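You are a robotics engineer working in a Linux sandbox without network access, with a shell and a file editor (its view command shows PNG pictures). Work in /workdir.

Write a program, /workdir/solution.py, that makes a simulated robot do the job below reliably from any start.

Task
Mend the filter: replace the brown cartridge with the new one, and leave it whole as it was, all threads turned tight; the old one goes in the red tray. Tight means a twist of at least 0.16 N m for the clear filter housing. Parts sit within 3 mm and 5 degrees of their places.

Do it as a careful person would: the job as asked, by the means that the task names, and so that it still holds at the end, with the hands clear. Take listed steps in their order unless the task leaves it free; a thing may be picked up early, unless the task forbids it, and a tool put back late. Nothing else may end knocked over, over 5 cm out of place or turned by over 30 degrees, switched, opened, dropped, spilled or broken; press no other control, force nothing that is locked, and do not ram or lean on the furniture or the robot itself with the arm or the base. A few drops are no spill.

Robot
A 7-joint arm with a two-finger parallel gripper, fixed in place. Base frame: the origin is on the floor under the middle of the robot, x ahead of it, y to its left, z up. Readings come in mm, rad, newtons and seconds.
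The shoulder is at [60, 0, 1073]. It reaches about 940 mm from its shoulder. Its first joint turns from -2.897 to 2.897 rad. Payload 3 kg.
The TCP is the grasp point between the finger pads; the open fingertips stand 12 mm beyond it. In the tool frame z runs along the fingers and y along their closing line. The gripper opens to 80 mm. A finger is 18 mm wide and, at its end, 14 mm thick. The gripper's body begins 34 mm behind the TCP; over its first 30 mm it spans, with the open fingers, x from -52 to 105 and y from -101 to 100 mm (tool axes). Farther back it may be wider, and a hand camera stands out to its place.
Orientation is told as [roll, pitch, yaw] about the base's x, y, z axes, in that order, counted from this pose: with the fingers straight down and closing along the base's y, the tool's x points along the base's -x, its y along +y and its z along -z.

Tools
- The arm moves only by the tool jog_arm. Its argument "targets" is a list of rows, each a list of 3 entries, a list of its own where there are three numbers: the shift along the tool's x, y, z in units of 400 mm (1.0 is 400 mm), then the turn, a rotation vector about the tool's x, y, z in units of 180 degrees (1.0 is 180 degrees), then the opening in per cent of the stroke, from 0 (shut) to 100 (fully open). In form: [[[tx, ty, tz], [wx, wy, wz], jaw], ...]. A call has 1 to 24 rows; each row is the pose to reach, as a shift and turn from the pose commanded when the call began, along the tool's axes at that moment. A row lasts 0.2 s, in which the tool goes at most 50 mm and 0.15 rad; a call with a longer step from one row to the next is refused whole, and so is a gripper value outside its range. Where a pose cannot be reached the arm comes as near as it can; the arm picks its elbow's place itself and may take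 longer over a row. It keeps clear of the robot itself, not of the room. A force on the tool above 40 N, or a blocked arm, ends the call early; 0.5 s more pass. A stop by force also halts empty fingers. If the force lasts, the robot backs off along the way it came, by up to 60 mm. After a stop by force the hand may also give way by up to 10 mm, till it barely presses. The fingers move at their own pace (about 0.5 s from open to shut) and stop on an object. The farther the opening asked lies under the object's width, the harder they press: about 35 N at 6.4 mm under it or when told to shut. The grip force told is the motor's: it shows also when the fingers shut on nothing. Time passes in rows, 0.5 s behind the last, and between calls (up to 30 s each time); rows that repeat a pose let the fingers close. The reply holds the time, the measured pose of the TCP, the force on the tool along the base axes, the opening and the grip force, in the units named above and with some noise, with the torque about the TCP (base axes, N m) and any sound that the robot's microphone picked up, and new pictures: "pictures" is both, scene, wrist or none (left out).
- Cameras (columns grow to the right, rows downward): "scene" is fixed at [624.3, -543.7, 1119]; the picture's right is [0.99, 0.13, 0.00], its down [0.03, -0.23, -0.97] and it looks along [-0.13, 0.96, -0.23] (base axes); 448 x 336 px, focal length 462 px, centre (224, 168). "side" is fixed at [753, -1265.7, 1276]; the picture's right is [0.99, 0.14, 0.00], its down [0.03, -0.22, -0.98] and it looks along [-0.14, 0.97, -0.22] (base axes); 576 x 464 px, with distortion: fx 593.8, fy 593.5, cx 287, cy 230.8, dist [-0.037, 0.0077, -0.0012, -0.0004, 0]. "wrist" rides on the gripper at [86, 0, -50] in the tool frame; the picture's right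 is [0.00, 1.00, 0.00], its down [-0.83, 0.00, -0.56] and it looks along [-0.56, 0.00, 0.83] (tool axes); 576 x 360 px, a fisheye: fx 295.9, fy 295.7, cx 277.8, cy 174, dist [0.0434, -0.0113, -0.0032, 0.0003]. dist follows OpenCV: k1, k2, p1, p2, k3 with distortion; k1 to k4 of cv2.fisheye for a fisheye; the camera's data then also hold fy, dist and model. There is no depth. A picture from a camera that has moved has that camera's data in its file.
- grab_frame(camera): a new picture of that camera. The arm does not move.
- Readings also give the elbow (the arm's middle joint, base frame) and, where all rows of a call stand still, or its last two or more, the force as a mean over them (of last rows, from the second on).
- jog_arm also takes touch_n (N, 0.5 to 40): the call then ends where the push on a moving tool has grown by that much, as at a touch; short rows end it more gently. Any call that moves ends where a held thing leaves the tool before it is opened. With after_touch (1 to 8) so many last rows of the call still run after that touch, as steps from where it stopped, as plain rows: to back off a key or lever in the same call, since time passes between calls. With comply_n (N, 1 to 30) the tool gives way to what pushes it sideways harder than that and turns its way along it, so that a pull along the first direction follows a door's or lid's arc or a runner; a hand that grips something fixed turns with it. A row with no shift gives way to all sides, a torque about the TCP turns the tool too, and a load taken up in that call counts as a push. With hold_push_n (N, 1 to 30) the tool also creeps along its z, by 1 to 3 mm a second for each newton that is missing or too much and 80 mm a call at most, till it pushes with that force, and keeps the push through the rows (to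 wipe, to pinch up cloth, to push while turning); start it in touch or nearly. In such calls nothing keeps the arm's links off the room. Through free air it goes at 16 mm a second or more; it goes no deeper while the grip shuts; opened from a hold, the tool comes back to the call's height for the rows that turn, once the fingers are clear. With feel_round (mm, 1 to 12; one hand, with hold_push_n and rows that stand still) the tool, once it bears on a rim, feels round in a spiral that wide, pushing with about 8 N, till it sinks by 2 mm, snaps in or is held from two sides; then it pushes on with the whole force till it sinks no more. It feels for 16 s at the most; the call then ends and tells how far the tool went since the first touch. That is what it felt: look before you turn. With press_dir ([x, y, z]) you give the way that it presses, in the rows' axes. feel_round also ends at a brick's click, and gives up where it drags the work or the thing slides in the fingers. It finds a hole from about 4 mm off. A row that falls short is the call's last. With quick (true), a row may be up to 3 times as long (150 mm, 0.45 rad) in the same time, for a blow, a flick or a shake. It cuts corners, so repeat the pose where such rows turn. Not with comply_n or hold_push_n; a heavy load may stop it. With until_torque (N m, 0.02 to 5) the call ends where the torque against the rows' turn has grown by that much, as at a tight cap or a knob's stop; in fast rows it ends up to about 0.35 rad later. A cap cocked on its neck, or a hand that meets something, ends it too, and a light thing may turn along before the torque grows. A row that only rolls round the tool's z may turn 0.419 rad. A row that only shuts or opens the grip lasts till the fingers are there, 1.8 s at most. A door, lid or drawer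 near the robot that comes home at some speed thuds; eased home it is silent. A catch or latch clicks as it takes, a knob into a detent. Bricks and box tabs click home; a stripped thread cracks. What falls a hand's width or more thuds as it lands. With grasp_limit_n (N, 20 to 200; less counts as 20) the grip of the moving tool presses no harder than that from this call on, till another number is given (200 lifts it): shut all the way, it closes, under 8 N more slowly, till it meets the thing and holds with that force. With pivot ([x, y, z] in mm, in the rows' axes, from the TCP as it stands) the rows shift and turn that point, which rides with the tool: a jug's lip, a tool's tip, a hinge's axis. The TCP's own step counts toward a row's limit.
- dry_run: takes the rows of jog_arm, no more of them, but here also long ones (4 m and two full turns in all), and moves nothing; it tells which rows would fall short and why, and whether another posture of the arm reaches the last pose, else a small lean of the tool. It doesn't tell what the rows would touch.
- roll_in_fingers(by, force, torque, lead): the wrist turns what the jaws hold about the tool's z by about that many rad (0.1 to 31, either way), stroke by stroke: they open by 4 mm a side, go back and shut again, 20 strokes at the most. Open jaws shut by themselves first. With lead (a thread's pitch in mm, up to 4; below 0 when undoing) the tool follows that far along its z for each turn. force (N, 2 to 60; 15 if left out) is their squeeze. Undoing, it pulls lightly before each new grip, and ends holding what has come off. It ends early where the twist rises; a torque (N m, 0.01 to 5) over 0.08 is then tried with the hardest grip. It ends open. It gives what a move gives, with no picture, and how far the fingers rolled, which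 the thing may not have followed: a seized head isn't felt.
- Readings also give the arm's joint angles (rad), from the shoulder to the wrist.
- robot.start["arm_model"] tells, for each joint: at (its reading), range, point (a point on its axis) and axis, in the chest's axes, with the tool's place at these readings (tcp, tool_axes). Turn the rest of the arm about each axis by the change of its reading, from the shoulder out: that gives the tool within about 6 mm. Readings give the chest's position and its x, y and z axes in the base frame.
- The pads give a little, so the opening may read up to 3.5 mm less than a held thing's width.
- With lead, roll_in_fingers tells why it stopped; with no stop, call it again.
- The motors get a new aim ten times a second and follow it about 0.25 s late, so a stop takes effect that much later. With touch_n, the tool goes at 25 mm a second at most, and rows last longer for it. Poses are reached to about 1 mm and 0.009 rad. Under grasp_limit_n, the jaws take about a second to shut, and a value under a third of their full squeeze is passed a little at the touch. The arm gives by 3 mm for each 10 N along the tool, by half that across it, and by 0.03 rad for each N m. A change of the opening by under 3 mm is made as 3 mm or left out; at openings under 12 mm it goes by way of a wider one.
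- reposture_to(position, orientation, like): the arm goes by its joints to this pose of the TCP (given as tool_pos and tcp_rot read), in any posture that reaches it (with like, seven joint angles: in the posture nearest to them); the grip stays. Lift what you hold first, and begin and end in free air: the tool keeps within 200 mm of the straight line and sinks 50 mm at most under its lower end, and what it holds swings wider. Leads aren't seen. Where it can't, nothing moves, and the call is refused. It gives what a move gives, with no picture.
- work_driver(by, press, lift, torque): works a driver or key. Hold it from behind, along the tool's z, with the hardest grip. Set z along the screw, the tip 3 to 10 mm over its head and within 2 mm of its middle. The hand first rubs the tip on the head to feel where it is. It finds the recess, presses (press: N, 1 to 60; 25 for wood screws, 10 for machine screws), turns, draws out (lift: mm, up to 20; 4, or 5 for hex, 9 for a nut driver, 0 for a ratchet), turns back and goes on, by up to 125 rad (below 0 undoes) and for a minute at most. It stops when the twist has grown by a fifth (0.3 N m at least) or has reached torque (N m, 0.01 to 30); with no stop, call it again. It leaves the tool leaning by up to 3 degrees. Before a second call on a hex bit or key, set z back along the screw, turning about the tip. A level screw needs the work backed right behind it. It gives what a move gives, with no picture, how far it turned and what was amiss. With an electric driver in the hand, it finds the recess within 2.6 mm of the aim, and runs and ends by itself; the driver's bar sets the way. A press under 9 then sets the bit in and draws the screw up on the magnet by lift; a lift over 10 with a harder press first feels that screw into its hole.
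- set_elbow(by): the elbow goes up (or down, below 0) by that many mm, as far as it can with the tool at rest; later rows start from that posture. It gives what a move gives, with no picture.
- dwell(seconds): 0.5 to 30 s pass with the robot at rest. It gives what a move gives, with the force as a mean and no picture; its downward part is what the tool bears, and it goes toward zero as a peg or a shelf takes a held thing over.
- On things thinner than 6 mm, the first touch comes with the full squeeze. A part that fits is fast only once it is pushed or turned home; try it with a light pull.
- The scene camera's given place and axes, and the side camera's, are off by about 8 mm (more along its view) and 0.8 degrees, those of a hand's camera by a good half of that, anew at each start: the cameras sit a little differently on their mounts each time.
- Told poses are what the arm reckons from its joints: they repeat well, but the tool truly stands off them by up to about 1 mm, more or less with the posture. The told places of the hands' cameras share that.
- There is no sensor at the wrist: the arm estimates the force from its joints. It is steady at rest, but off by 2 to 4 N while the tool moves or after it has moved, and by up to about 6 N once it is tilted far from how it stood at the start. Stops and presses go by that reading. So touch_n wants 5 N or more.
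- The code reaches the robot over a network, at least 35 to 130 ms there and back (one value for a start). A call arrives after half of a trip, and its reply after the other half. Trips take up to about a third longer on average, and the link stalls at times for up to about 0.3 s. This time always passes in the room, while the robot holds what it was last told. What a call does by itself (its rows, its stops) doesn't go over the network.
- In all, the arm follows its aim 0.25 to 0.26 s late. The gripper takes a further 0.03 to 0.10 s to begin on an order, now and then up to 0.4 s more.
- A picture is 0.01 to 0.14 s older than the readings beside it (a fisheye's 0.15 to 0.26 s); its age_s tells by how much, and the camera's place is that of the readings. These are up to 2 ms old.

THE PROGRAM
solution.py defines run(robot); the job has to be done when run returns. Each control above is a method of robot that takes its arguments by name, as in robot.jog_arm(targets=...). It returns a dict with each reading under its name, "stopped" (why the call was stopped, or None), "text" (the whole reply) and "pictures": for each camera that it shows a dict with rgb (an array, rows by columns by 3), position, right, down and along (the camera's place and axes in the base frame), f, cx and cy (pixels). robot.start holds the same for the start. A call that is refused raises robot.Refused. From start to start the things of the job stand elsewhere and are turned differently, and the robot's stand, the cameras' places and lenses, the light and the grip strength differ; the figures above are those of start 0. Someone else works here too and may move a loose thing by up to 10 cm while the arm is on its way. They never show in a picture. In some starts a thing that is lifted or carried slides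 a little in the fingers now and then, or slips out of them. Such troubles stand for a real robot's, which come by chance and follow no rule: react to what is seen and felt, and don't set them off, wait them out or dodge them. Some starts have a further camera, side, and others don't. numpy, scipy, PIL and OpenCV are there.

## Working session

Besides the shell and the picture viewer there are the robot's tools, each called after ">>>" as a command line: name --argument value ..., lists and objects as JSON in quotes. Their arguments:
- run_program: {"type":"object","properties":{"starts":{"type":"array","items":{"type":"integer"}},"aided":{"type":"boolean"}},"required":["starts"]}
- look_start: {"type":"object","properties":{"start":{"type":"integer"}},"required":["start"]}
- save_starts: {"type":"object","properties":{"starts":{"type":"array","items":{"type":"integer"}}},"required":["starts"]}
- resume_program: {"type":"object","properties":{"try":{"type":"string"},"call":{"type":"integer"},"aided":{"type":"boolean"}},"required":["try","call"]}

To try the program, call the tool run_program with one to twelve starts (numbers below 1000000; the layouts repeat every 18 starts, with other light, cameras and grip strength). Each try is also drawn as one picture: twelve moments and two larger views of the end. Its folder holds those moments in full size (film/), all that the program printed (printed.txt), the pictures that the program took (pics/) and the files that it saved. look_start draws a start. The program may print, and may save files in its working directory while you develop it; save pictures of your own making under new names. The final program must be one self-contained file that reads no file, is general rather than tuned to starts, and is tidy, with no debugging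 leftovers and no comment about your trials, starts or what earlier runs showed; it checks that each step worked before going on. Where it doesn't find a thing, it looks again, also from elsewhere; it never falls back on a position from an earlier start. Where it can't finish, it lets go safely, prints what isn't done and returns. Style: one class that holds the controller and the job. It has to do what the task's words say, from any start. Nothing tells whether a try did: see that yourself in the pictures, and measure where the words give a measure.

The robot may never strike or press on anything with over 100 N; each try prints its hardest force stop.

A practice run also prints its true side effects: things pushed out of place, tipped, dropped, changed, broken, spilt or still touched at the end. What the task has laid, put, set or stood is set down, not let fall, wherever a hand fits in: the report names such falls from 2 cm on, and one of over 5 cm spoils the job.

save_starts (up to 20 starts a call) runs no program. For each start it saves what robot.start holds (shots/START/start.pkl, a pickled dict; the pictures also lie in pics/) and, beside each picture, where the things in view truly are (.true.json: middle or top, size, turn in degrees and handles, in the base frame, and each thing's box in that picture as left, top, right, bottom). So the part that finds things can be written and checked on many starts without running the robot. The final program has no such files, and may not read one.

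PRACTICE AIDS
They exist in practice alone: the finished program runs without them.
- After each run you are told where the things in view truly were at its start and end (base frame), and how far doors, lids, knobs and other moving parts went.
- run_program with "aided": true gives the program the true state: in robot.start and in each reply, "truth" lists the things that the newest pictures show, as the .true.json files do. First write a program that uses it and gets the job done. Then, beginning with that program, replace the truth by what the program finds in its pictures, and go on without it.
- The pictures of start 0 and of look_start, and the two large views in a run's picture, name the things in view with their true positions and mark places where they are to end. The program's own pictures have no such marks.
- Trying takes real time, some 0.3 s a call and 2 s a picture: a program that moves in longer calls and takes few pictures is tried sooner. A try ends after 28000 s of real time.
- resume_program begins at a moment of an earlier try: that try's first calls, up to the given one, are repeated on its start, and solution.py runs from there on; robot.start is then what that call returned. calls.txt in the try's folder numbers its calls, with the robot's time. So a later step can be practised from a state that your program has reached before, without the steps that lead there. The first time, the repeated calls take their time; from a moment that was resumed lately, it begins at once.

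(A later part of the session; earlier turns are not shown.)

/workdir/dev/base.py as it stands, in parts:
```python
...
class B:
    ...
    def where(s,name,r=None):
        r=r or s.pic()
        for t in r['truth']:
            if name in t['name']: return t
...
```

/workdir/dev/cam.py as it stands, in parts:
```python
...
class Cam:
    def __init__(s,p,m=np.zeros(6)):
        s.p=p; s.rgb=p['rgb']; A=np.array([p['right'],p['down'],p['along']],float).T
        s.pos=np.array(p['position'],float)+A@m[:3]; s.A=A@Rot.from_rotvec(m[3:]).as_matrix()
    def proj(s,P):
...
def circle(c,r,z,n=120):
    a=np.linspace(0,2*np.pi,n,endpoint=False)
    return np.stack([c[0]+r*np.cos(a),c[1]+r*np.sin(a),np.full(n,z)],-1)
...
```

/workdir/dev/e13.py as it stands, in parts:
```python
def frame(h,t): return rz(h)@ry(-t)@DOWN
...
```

View /workdir/dev/m.png

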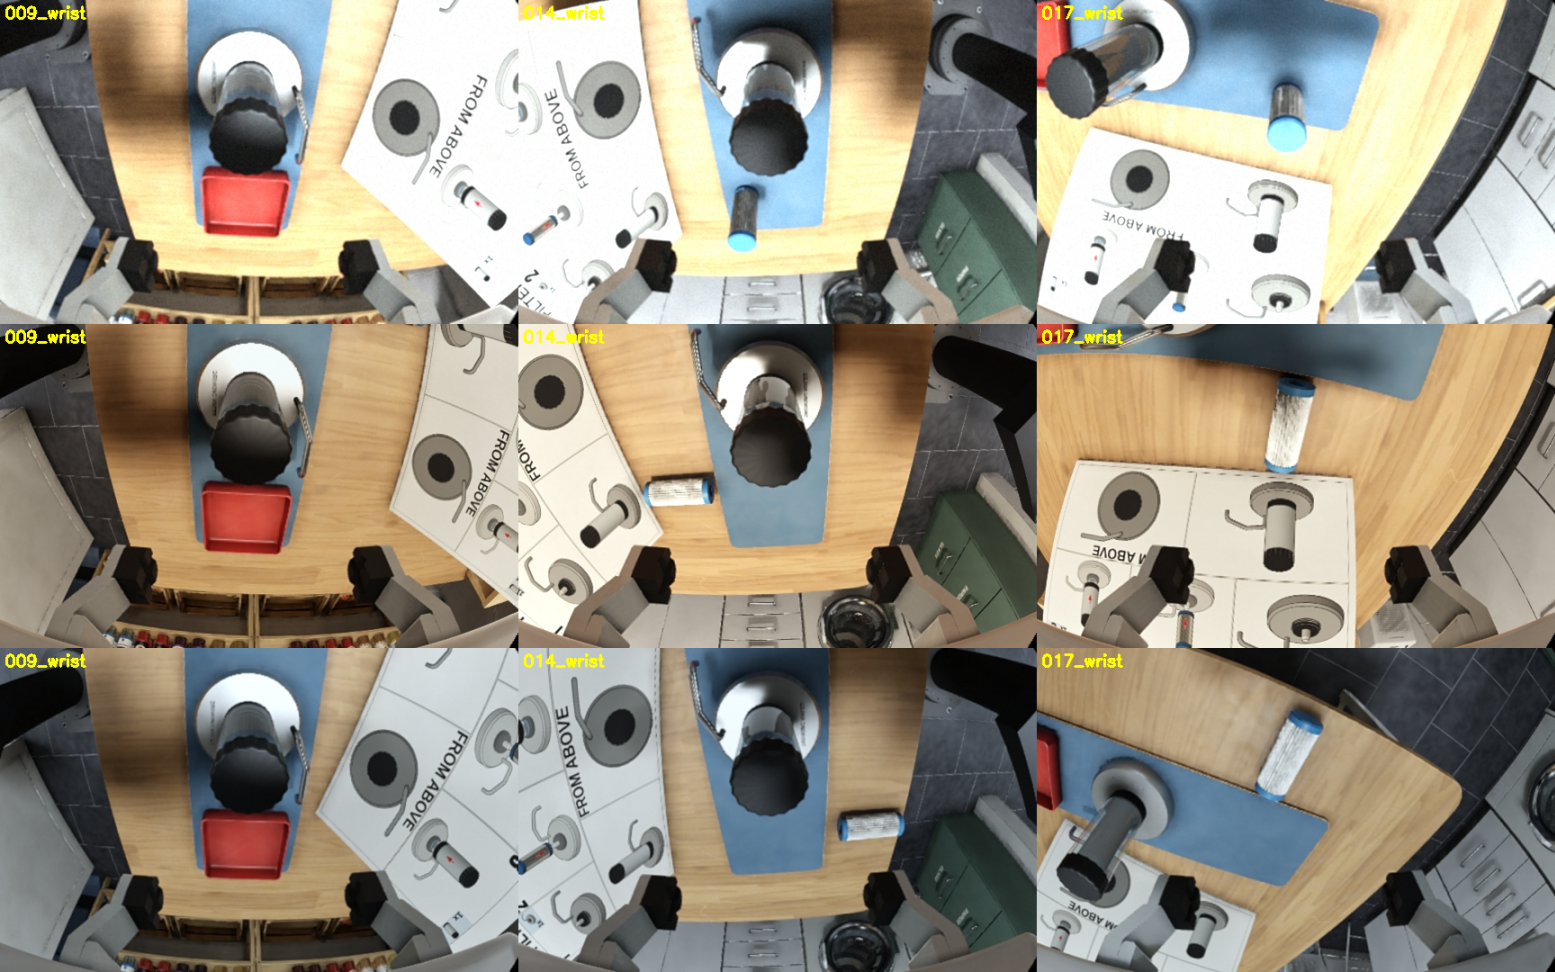

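```bash
cd /workdir; mkdir -p src; cat > src/a_head.py <<'EOF'
"""Replaces the cartridge of a tap filter.

Lengths are in mm, angles in rad, places in the base frame. Things are found by matching the outlines of their
known shapes to the pictures. A round thing has a `base` (the middle of its open end) and an `axis` (towards its
closed end); a flat one has its middle as `base` and the direction of its long side as `axis`.
"""
from collections import namedtuple
from types import SimpleNamespace

import cv2
import numpy as np
from scipy.optimize import least_squares
from scipy.spatial.transform import Rotation

UP = np.array([0.0, 0.0, 1.0])

# A piece of a round thing. Each end is None (no edge to see), JOINT (meets the next piece) or a free rim's bevel.
Piece = namedtuple("Piece", "colour radius low high ends")
# A rectangle with walls of `height` under it, leaning by `lean` about its long side.
Plate = namedtuple("Plate", "colour length width height lean")
JOINT = "joint"


def cartridge(caps, pleats):
    return (Piece(caps, 20.0, 0.0, 6.0, (0.5, JOINT)),
            Piece(pleats, 19.0, 6.0, 91.0, (None, None)),
            Piece(caps, 20.0, 91.0, 103.0, (JOINT, 3.0)))


SHAPES = {
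    "new cartridge": cartridge("blue", "pale"),
    "brown cartridge": cartridge("olive", "brown"),
    "housing": (Piece("black", 27.0, 0.0, 14.0, (0.5, JOINT)),
                Piece("clear", 27.0, 14.0, 119.0, (None, None)),
                Piece("black", 29.0, 119.0, 139.0, (JOINT, 2.0))),
    "foot": (Piece("grey", 65.0, 0.0, 22.0, (1.0, 5.0)),
             Piece("black", 22.5, 22.0, 34.0, (0.0, 0.5)),
             Piece("grey", 6.5, 34.0, 54.0, (None, None))),
    "mat": Plate("blue", 560.0, 170.0, 0.0, 0.0),
    "tray": Plate("red", 130.0, 130.0, 30.0, 0.0),
    "leaflet": Plate("white", 420.0, 328.0, 0.0, 0.94),
}
EOF
cat > src/b_vision.py <<'EOF'


# ---------------------------------------------------------------- geometry

def unit(v):
    return v / (np.linalg.norm(v, axis=-1, keepdims=True) + 1e-9)


def dot(a, b):
    return np.einsum("...i,...i->...", a, b)


def ramp(x, low, high):
    return np.clip((x - low) / (high - low), 0.0, 1.0)


def flat(heading):
    """The level unit vector(s) of a heading."""
    return np.stack([np.cos(heading), np.sin(heading), np.zeros_like(heading)], -1)


def heading_of(v):
    return float(np.arctan2(v[1], v[0]))


def thing(name, base, axis=UP, score=0.0):
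    return SimpleNamespace(name=name, shape=SHAPES[name], base=np.array(base, float), axis=np.array(axis, float),
                           score=score)


def moved(item, freedom, amounts):
    """Bases and axes of a thing after it went by `amounts` along the rows of `freedom` (shift, change of axis).

    A round thing swings about its middle."""
    change = amounts @ freedom
    axis = unit(item.axis + change[..., 3:])
    half = 0.0 if isinstance(item.shape, Plate) else item.shape[-1].high / 2
    return item.base + change[..., :3] + half * (item.axis - axis), axis


def freedom_of(item, across, height, turn=0.0, lean=0.0):
    """The ways in which a thing on the table may be off, one row for each, scaled by how much."""
    side = unit(np.cross(UP, item.axis)) if abs(item.axis[2]) < 0.99 else np.array([0.0, 1.0, 0.0])
    rows = [[across, 0, 0, 0, 0, 0], [0, across, 0, 0, 0, 0], [0, 0, height, 0, 0, 0],
            [0, 0, 0, *(turn * side)], [0, 0, 0, *(lean * np.cross(item.axis, side))]]
    return np.array([row for row in rows if any(row)], float)


# ---------------------------------------------------------------- pictures

def mounted(view, mount):
    """Place and axes of a view's camera, corrected by the six numbers of its mount."""
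    return view.told_eye + view.told_axes @ mount[:3], view.told_axes @ Rotation.from_rotvec(mount[3:]).as_matrix()


def project(view, points, camera=None):
    eye, axes = camera or (view.eye, view.axes)
    local = (points - eye) @ axes
    radius = np.hypot(local[..., 0], local[..., 1]) + 1e-9
    angle = np.minimum(np.arctan2(radius, local[..., 2]), 1.4)
    if view.fisheye:
        k, square = view.dist, angle * angle
        spread = angle * (1 + square * (k[0] + square * (k[1] + square * (k[2] + square * k[3]))))
    else:
        slope = np.tan(angle)
        square = np.minimum(slope * slope, 1.0)
        spread = slope * (1 + square * (view.dist[0] + square * view.dist[1]))
    return local[..., :2] * (spread / radius)[..., None] * view.focal + view.centre


def sample(image, pixels):
    """Interpolated values of a picture at any array of pixels; 0 outside of it."""
    count = pixels.size // 2
    grid = np.zeros((count // 1000 + 1, 1000, 2), np.float32)
    grid.reshape(-1, 2)[:count] = pixels.reshape(-1, 2)
    values = cv2.remap(image, grid, None, cv2.INTER_LINEAR)
    return values.reshape(-1, *image.shape[2:])[:count].reshape(pixels.shape[:-1] + image.shape[2:])


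def tones_of(rgb):
    """Lightness, red against blue, and green against both; all as logarithms."""
    red, green, blue = np.moveaxis(np.log(rgb + 8.0), -1, 0)
    return np.stack([(red + green + blue) / 3, red - blue, green - (red + blue) / 2], -1).astype(np.float32)


def colour_maps(tones, cast):
    """For each colour's name, how well every pixel fits it (0 to 1), given the camera's colour cast."""
    warm, green = tones[..., 1] - cast[0], tones[..., 2] - cast[1]
    light = np.exp(tones[..., 0] - np.percentile(tones[::4, ::4, 0], 75))
    red = ramp(-green, 0.08, 0.18) * ramp(warm, 0.2, 0.4)
    grey = ramp(warm, -0.28, -0.14) * ramp(warm, 0.36, 0.18)
    return {
        "red": red,
        "blue": ramp(warm, -0.08, -0.22),
        "wood": ramp(warm, 0.1, 0.25) * (1 - red) * ramp(light, 0.1, 0.2),
        "grey": grey * ramp(light, 0.15, 0.3),
        "white": ramp(abs(warm), 0.25, 0.12) * ramp(light, 0.4, 0.6),
        "pale": ramp(warm, -0.28, -0.14) * ramp(warm, 0.55, 0.35) * ramp(light, 0.08, 0.2),
        "black": ramp(light, 0.85, 0.5) * ramp(abs(warm), 0.5, 0.3),
        "olive": grey * ramp(light, 1.2, 0.9) * ramp(green, -0.03, 0.02),
        "brown": ramp(warm, 0.05, 0.25) * ramp(light, 1.0, 0.7) * (1 - red),
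        "clear": np.ones_like(warm),
    }


def view_of(picture, cast=(0.0, 0.0), mount=None):
    """A picture with its camera and colour maps. `usable` marks the pixels that show the table's side."""
    rgb = cv2.GaussianBlur(np.asarray(picture["rgb"], np.float32), (0, 0), 0.7)
    usable = np.zeros(rgb.shape[:2], np.float32)
    usable[3:-3, 3:-3] = 1
    view = SimpleNamespace(
        rgb=rgb, tones=tones_of(rgb), usable=usable, fisheye=picture.get("model") == "fisheye",
        told_eye=np.array(picture["position"], float),
        told_axes=np.array([picture["right"], picture["down"], picture["along"]], float).T,
        focal=np.array([picture["f"], picture.get("fy", picture["f"])]),
        centre=np.array([picture["cx"], picture["cy"]]) - 0.5, dist=picture.get("dist", (0, 0)))
    view.colours = colour_maps(view.tones, cast)
    view.eye, view.axes = mounted(view, np.zeros(6) if mount is None else mount)
    return view


def mask_hand(view, position, rotation, opening):
    """Takes the fingers and the gripper's body out of a wrist view."""
    for side in (-1, 1):
        half = opening / 2
        for levels in (((15, half - 2, half + 18), (-14, half - 2, half + 21)),
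                       ((-14, half + 1, half + 21), (-45, half + 12, half + 50))):
            corners = np.array([[x, side * y, z] for z, *ys in levels for y in ys for x in (-14, 14)])
            hull = cv2.convexHull(project(view, position + corners @ rotation.T).astype(np.int32))
            cv2.fillConvexPoly(view.usable, hull, 0)
    rows, columns = np.indices(view.usable.shape)
    view.usable[rows > view.centre[1] + 182 - 40 * ((columns - view.centre[0]) / view.focal[0]) ** 2] = 0


# ---------------------------------------------------------------- outlines

def plate_outline(plate, base, axis, eye, count):
    along = axis[:, None]
    across = np.cos(plate.lean) * np.cross(UP, along) + np.sin(plate.lean) * UP
    steps = np.linspace(-0.42, 0.42, 2 * count)[:, None]
    points, normals = [], []
    for out, reach, run, span in ((along, plate.length, across, plate.width), (across, plate.width, along, plate.length)):
        for sign in (-1, 1):
            edge = base[:, None] + sign * reach / 2 * out + steps * span * run
            wall_in_view = dot(eye - edge, sign * out) > 0
            points.append(edge - plate.height * wall_in_view[..., None] * UP)
            normals.append(np.broadcast_to(sign * out, edge.shape))
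    points = np.concatenate(points, 1)
    return [(plate.colour, points, np.concatenate(normals, 1), np.full(points.shape[:2], plate.width / 2))]


def round_outline(pieces, base, axis, eye, count):
    base, axis = base[:, None], axis[:, None]
    eye_height = dot(eye - base, axis)[..., None]
    towards = eye - base - eye_height * axis
    distance = np.linalg.norm(towards, axis=-1, keepdims=True) + 1e-6
    towards = towards / distance
    aside = np.cross(axis, towards)
    parts = []
    for piece in pieces:
        tangent = np.arccos(np.minimum(piece.radius / distance, 1.0))
        length = piece.high - piece.low
        slant = distance / np.hypot(distance, eye_height - piece.low - length / 2)
        points, normals, depths = [], [], []
        rungs = max(1, round(count * length / 60))
        heights = np.tile(piece.low + length * (np.arange(rungs) + 0.5) / rungs, 2)[:, None]
        radial = np.cos(tangent) * towards + np.repeat([-1, 1], rungs)[:, None] * np.sin(tangent) * aside
        points.append(base + heights * axis + piece.radius * radial)
        normals.append(radial)
        depths.append(np.broadcast_to(piece.radius * (slant[..., 0] > 0.15), radial.shape[:2]))
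        face_in_view = [eye_height < piece.low, eye_height > piece.high]
        faces = sum(seen for seen, end in zip(face_in_view, piece.ends) if end not in (None, JOINT))
        depth = (length * slant / 2 + faces * piece.radius * np.sqrt(1 - slant ** 2))[..., 0]
        steps = np.linspace(-0.88, 0.88, round(count * (1.5 + piece.radius / 30)))[:, None]
        for sign, height, end, seen in zip((-1, 1), (piece.low, piece.high), piece.ends, face_in_view):
            if end is None:
                continue
            bevel = 0.0 if end == JOINT else end
            angle = np.where(seen & (end != JOINT), np.pi + steps * (np.pi - tangent), steps * tangent)
            radial = np.cos(angle) * towards + np.sin(angle) * aside
            rim = base + (height - sign * bevel) * axis + (piece.radius - bevel) * radial
            normal = unit(np.cross(np.cross(axis, radial), rim - eye))
            outwards = sign * axis + (radial if end != JOINT else 0.0)
            normal *= np.sign(dot(normal, outwards))[..., None]
            points.append(rim + bevel * normal)
            normals.append(normal)
            depths.append(np.broadcast_to(depth, rim.shape[:2]))
        parts.append((piece.colour, *(np.concatenate(values, 1) for values in (points, normals, depths))))
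    return parts


def outline(shape, base, axis, eye, count):
    """For many poses of a shape, piece by piece: its colour, points on its outline as seen from `eye`, the outward
    normals there, and how far inwards one stays on the piece (0 where the thing hides itself)."""
    if isinstance(shape, Plate):
        return plate_outline(shape, base, axis, eye, count)
    parts = round_outline(shape, base, axis, eye, count)
    for piece, (_, points, _, depth) in zip(shape, parts):
        others = [other for other in shape if other is not piece]
        depth[hidden(points, eye, others, base[:, None], axis[:, None])] = 0
    return parts


def hidden(points, eye, pieces, base, axis):
    """Which points lie behind one of these opaque pieces."""
    height, rise = dot(points - base, axis), dot(eye - points, axis)
    rise = np.where(abs(rise) < 1e-6, 1e-6, rise)
    start, run = points - base - height[..., None] * axis, eye - points - rise[..., None] * axis
    a, b, c = dot(run, run) + 1e-9, dot(start, run), dot(start, start)
    behind = np.zeros(height.shape, bool)
    for piece in pieces:
        if piece.colour != "clear":
            first, last = (piece.low + 0.3 - height) / rise, (piece.high - 0.3 - height) / rise
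            first, last = np.maximum(np.minimum(first, last), 0), np.minimum(np.maximum(first, last), 1)
            nearest = np.minimum(np.maximum(-b / a, first), last)
            behind |= (first < last) & (c + nearest * (2 * b + nearest * a) < (piece.radius - 0.3) ** 2)
    return behind


def in_sight(view, points, blockers):
    seen = sample(view.usable, project(view, points)) > 0.99
    for blocker in blockers:
        seen &= ~hidden(points, view.eye, blocker.shape, blocker.base, blocker.axis)
    return seen


def likeness(shape, base, axis, views, gap, blockers=(), count=3):
    """For many poses, how well (0 to 1) the views show the shape: each piece is to have its colour just inside its
    outline, and another one `gap` outside."""
    support, weight = 0.0, 0.0
    for view in views:
        supports, weights = [], []
        for colour, points, normals, depth in outline(shape, base, axis, view.eye, count):
            inner = project(view, points - np.minimum(gap, depth)[..., None] * normals)
            outer = project(view, points + gap * normals)
            counts = np.minimum(depth / gap, 1) * in_sight(view, points, blockers) * (sample(view.usable, outer) > 0.99)
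            counts *= 0.3 if colour == "clear" else 1.0
            contrast = np.linalg.norm((sample(view.tones, inner) - sample(view.tones, outer)) * (0.6, 1, 2), axis=-1)
            supports.append((counts * sample(view.colours[colour], inner) * ramp(contrast, 0.04, 0.25)).sum(1))
            weights.append(counts.sum(1))
        support, weight = support + np.array(supports), weight + np.array(weights)
    shares = np.sqrt(weight)
    agreement = np.exp((shares * np.log(0.03 + 0.97 * support / (weight + 1e-6))).sum(0) / (shares.sum(0) + 1e-6))
    total = weight.sum(0)
    return agreement * total / (total + 1.5 * count)


def climb(item, freedom, views, gaps, blockers=(), tries=200):
    """The likest pose near a thing's own, by a search that narrows along with `gaps`."""
    chance = np.random.default_rng(0)
    best, reach = np.zeros(len(freedom)), 1.0
    for gap in gaps:
        amounts = best + reach * chance.normal(size=(tries, len(freedom))) * chance.uniform(0.2, 1.2, (tries, 1))
        amounts[0] = best
        scores = likeness(item.shape, *moved(item, freedom, amounts), views, gap, blockers)
        scores *= np.exp(-0.004 * (amounts ** 2).sum(1))
        best, reach = amounts[np.argmax(scores)], reach * 0.62
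    return thing(item.name, *moved(item, freedom, best), scores.max())


def edges_near(item, view, reach, blockers):
    """Points of a thing's outline, their normals in the picture, the edges found within `reach` pixels of them,
    and how far each is to be trusted."""
    offsets = np.arange(-reach - 2, reach + 2.1, 0.5)
    found = []
    for colour, points, normals, depth in outline(item.shape, item.base[None], item.axis[None], view.eye, 12):
        keep = (depth[0] > 0.8) & in_sight(view, points[0], blockers)
        if colour == "clear" or not keep.any():
            continue
        points = points[0][keep]
        pixels = project(view, points)
        normals = unit(project(view, points + 0.2 * normals[0][keep]) - pixels)
        lines = pixels[:, None] + offsets[:, None] * normals[:, None]
        profile, fits = sample(view.rgb, lines), sample(view.colours[colour], lines)
        slope = np.linalg.norm(profile[:, 3:-1] - profile[:, 1:-3], axis=-1) / (profile.mean((1, 2))[:, None] + 30)
        peaks = (slope[:, 1:-1] >= slope[:, :-2]) & (slope[:, 1:-1] > slope[:, 2:])
        merit = np.sqrt(slope[:, 1:-1]) * (0.2 + fits[:, :-6]) * np.exp(-(offsets[3:-3] / reach) ** 2) * peaks
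        rows, best = np.arange(len(points)), merit.argmax(1)
        before, peak, after = (slope[rows, best + k] for k in range(3))
        shift = offsets[3:-3][best] + 0.25 * np.clip((after - before) / (2 * peak - before - after + 1e-9), -1, 1)
        trust = ramp(peak, 0.04, 0.3) * (merit[rows, best] > 0) * (sample(view.usable, lines).min(1) > 0.99)
        found.append((points, normals, pixels + shift[:, None] * normals, trust))
    return [np.concatenate(values) for values in zip(*found)]


def fit(items, freedoms, views, blockers=(), mount=None, reaches=(4, 3, 2)):
    """Fits things to the edges in the views, by least squares. With `mount`, the wrist camera's mount is fitted
    along with them. Returns the things and the mount."""
    bounds = np.cumsum([0] + [len(freedom) for freedom in freedoms])
    mount_play = np.array([4.0, 4.0, 4.0, 0.008, 0.008, 0.008])

    def placed(x):
        return [thing(item.name, *moved(item, freedom, x[a:b]), item.score)
                for item, freedom, a, b in zip(items, freedoms, bounds, bounds[1:])]

    def cameras(x):
        return [(view.eye, view.axes) if mount is None else mounted(view, x[-6:] * mount_play) for view in views]

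    def misfits(x, now, matches):
        new, camera, values = placed(x), cameras(x), [x]
        swings = [Rotation.from_rotvec(np.cross(old.axis, item.axis)).as_matrix() for old, item in zip(now, new)]
        for i, j, points, normals, edges, trust in matches:
            points = new[i].base + (points - now[i].base) @ swings[i].T
            off = dot(project(views[j], points, camera[j]) - edges, normals) / 0.7
            values.append(trust * np.sign(off) * np.sqrt(np.log1p(off ** 2)))
        return np.concatenate(values)

    x = np.concatenate([np.zeros(bounds[-1]), [] if mount is None else mount / mount_play])
    for reach in reaches:
        now, matches = placed(x), []
        for i, item in enumerate(now):
            others = [other for other in (*now, *blockers) if other is not item and not isinstance(other.shape, Plate)]
            for j, view in enumerate(views):
                edges = edges_near(item, view, reach, others)
                if edges:
                    matches.append((i, j, *edges))
        x = least_squares(misfits, x, args=(now, matches), max_nfev=12).x
        for view, camera in zip(views, cameras(x)):
            view.eye, view.axes = camera
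    return placed(x), None if mount is None else x[-6:] * mount_play
EOF
cat > dev/lib.py <<'EOF'
import pickle,glob,os,sys,time
import numpy as np, cv2
for f in ('a_head','b_vision'): exec(compile(open(f'/workdir/src/{f}.py').read(),f,'exec'))
DOWN=np.diag([-1.,1.,-1.])
np.set_printoptions(precision=2,suppress=True,linewidth=200)
def load(run): return pickle.load(open(f'/workdir/runs/{run}/log.pkl','rb'))
def tr(L,name):
    for l in L[::-1]:
        for t in l.get('truth',[]):
            if name in t['name'] and 'centre' in t: return t
def mkview(l,cast=(0,0),mount=None):
    v=view_of(l['pictures']['wrist'],cast,mount); a=l.get('arm',l)
    mask_hand(v,np.array(a['tool_pos']),Rotation.from_euler('xyz',a['tcp_rot']).as_matrix()@DOWN,a['grip_width']); return v
def draw(v,items,k=2,box=None,g=0.7,mask=True):
    im=(255*(np.clip(v.rgb,0,255)/255)**g)[:,:,::-1].astype(np.uint8).copy()
    if mask: im[v.usable<0.5]=im[v.usable<0.5]//2+np.array([60,0,60],np.uint8)
    im=cv2.resize(im,None,fx=k,fy=k,interpolation=cv2.INTER_CUBIC)
    for it in items:
        others=[o for o in items if o is not it and not isinstance(o.shape,Plate)]
        for c,P,N,D in outline(it.shape,it.base[None],it.axis[None],v.eye,10):
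            ok=(D[0]>0)&in_sight(v,P[0],others)
            for q in project(v,P[0][ok]):
                cv2.circle(im,tuple(int(x) for x in np.round(((q+.5)*k-.5)*8)),8,(0,255,0),-1,cv2.LINE_AA,3)
    if box: im=im[int(box[1]*k):int(box[3]*k),int(box[0]*k):int(box[2]*k)]
    return im
EOF
cat > dev/t1.py <<'EOF'
from lib import *
L=load('008_start0'); L2=load('009_start0')
V=[mkview(L[i],(0.1,0)) for i in (1,2,3,7,8,9,10)]+[mkview(L2[i],(0.1,0)) for i in (0,1)]
new=thing('new cartridge',[469,448,738]); foot=thing('foot',[541,364,738]); hs=thing('housing',[378,527,738])
t=time.time()
its,m=fit([new,foot,hs],[freedom_of(i,2,0.5) for i in (new,foot,hs)],[V[0],V[3],V[4],V[5],V[6],V[7],V[8]],mount=np.zeros(6),reaches=(12,10,8,5,3,2))
print(time.time()-t,m[:3],np.degrees(m[3:]),[i.base for i in its])
ims=[draw(V[0],its,2.5,(180,30,400,300)),draw(V[8],its,2.5,(180,90,400,360)),draw(V[6],its,2.5,(180,60,400,330))]
cv2.imwrite('/workdir/dev/c.png',np.vstack([np.hstack(ims),np.hstack([draw(V[4],its,825/576),draw(mkview(L[4],mount=m),[],825/576)])]))
EOF
cd dev; python3 t1.py
```

```text
1.3863589763641357 [-5.23  3.68 -2.01] [-0.8  -0.23 -0.08] [array([468.8 , 448.9 , 738.96]), array([541.06, 365.18, 737.55]), array([377.94, 527.9 , 737.44])]
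```

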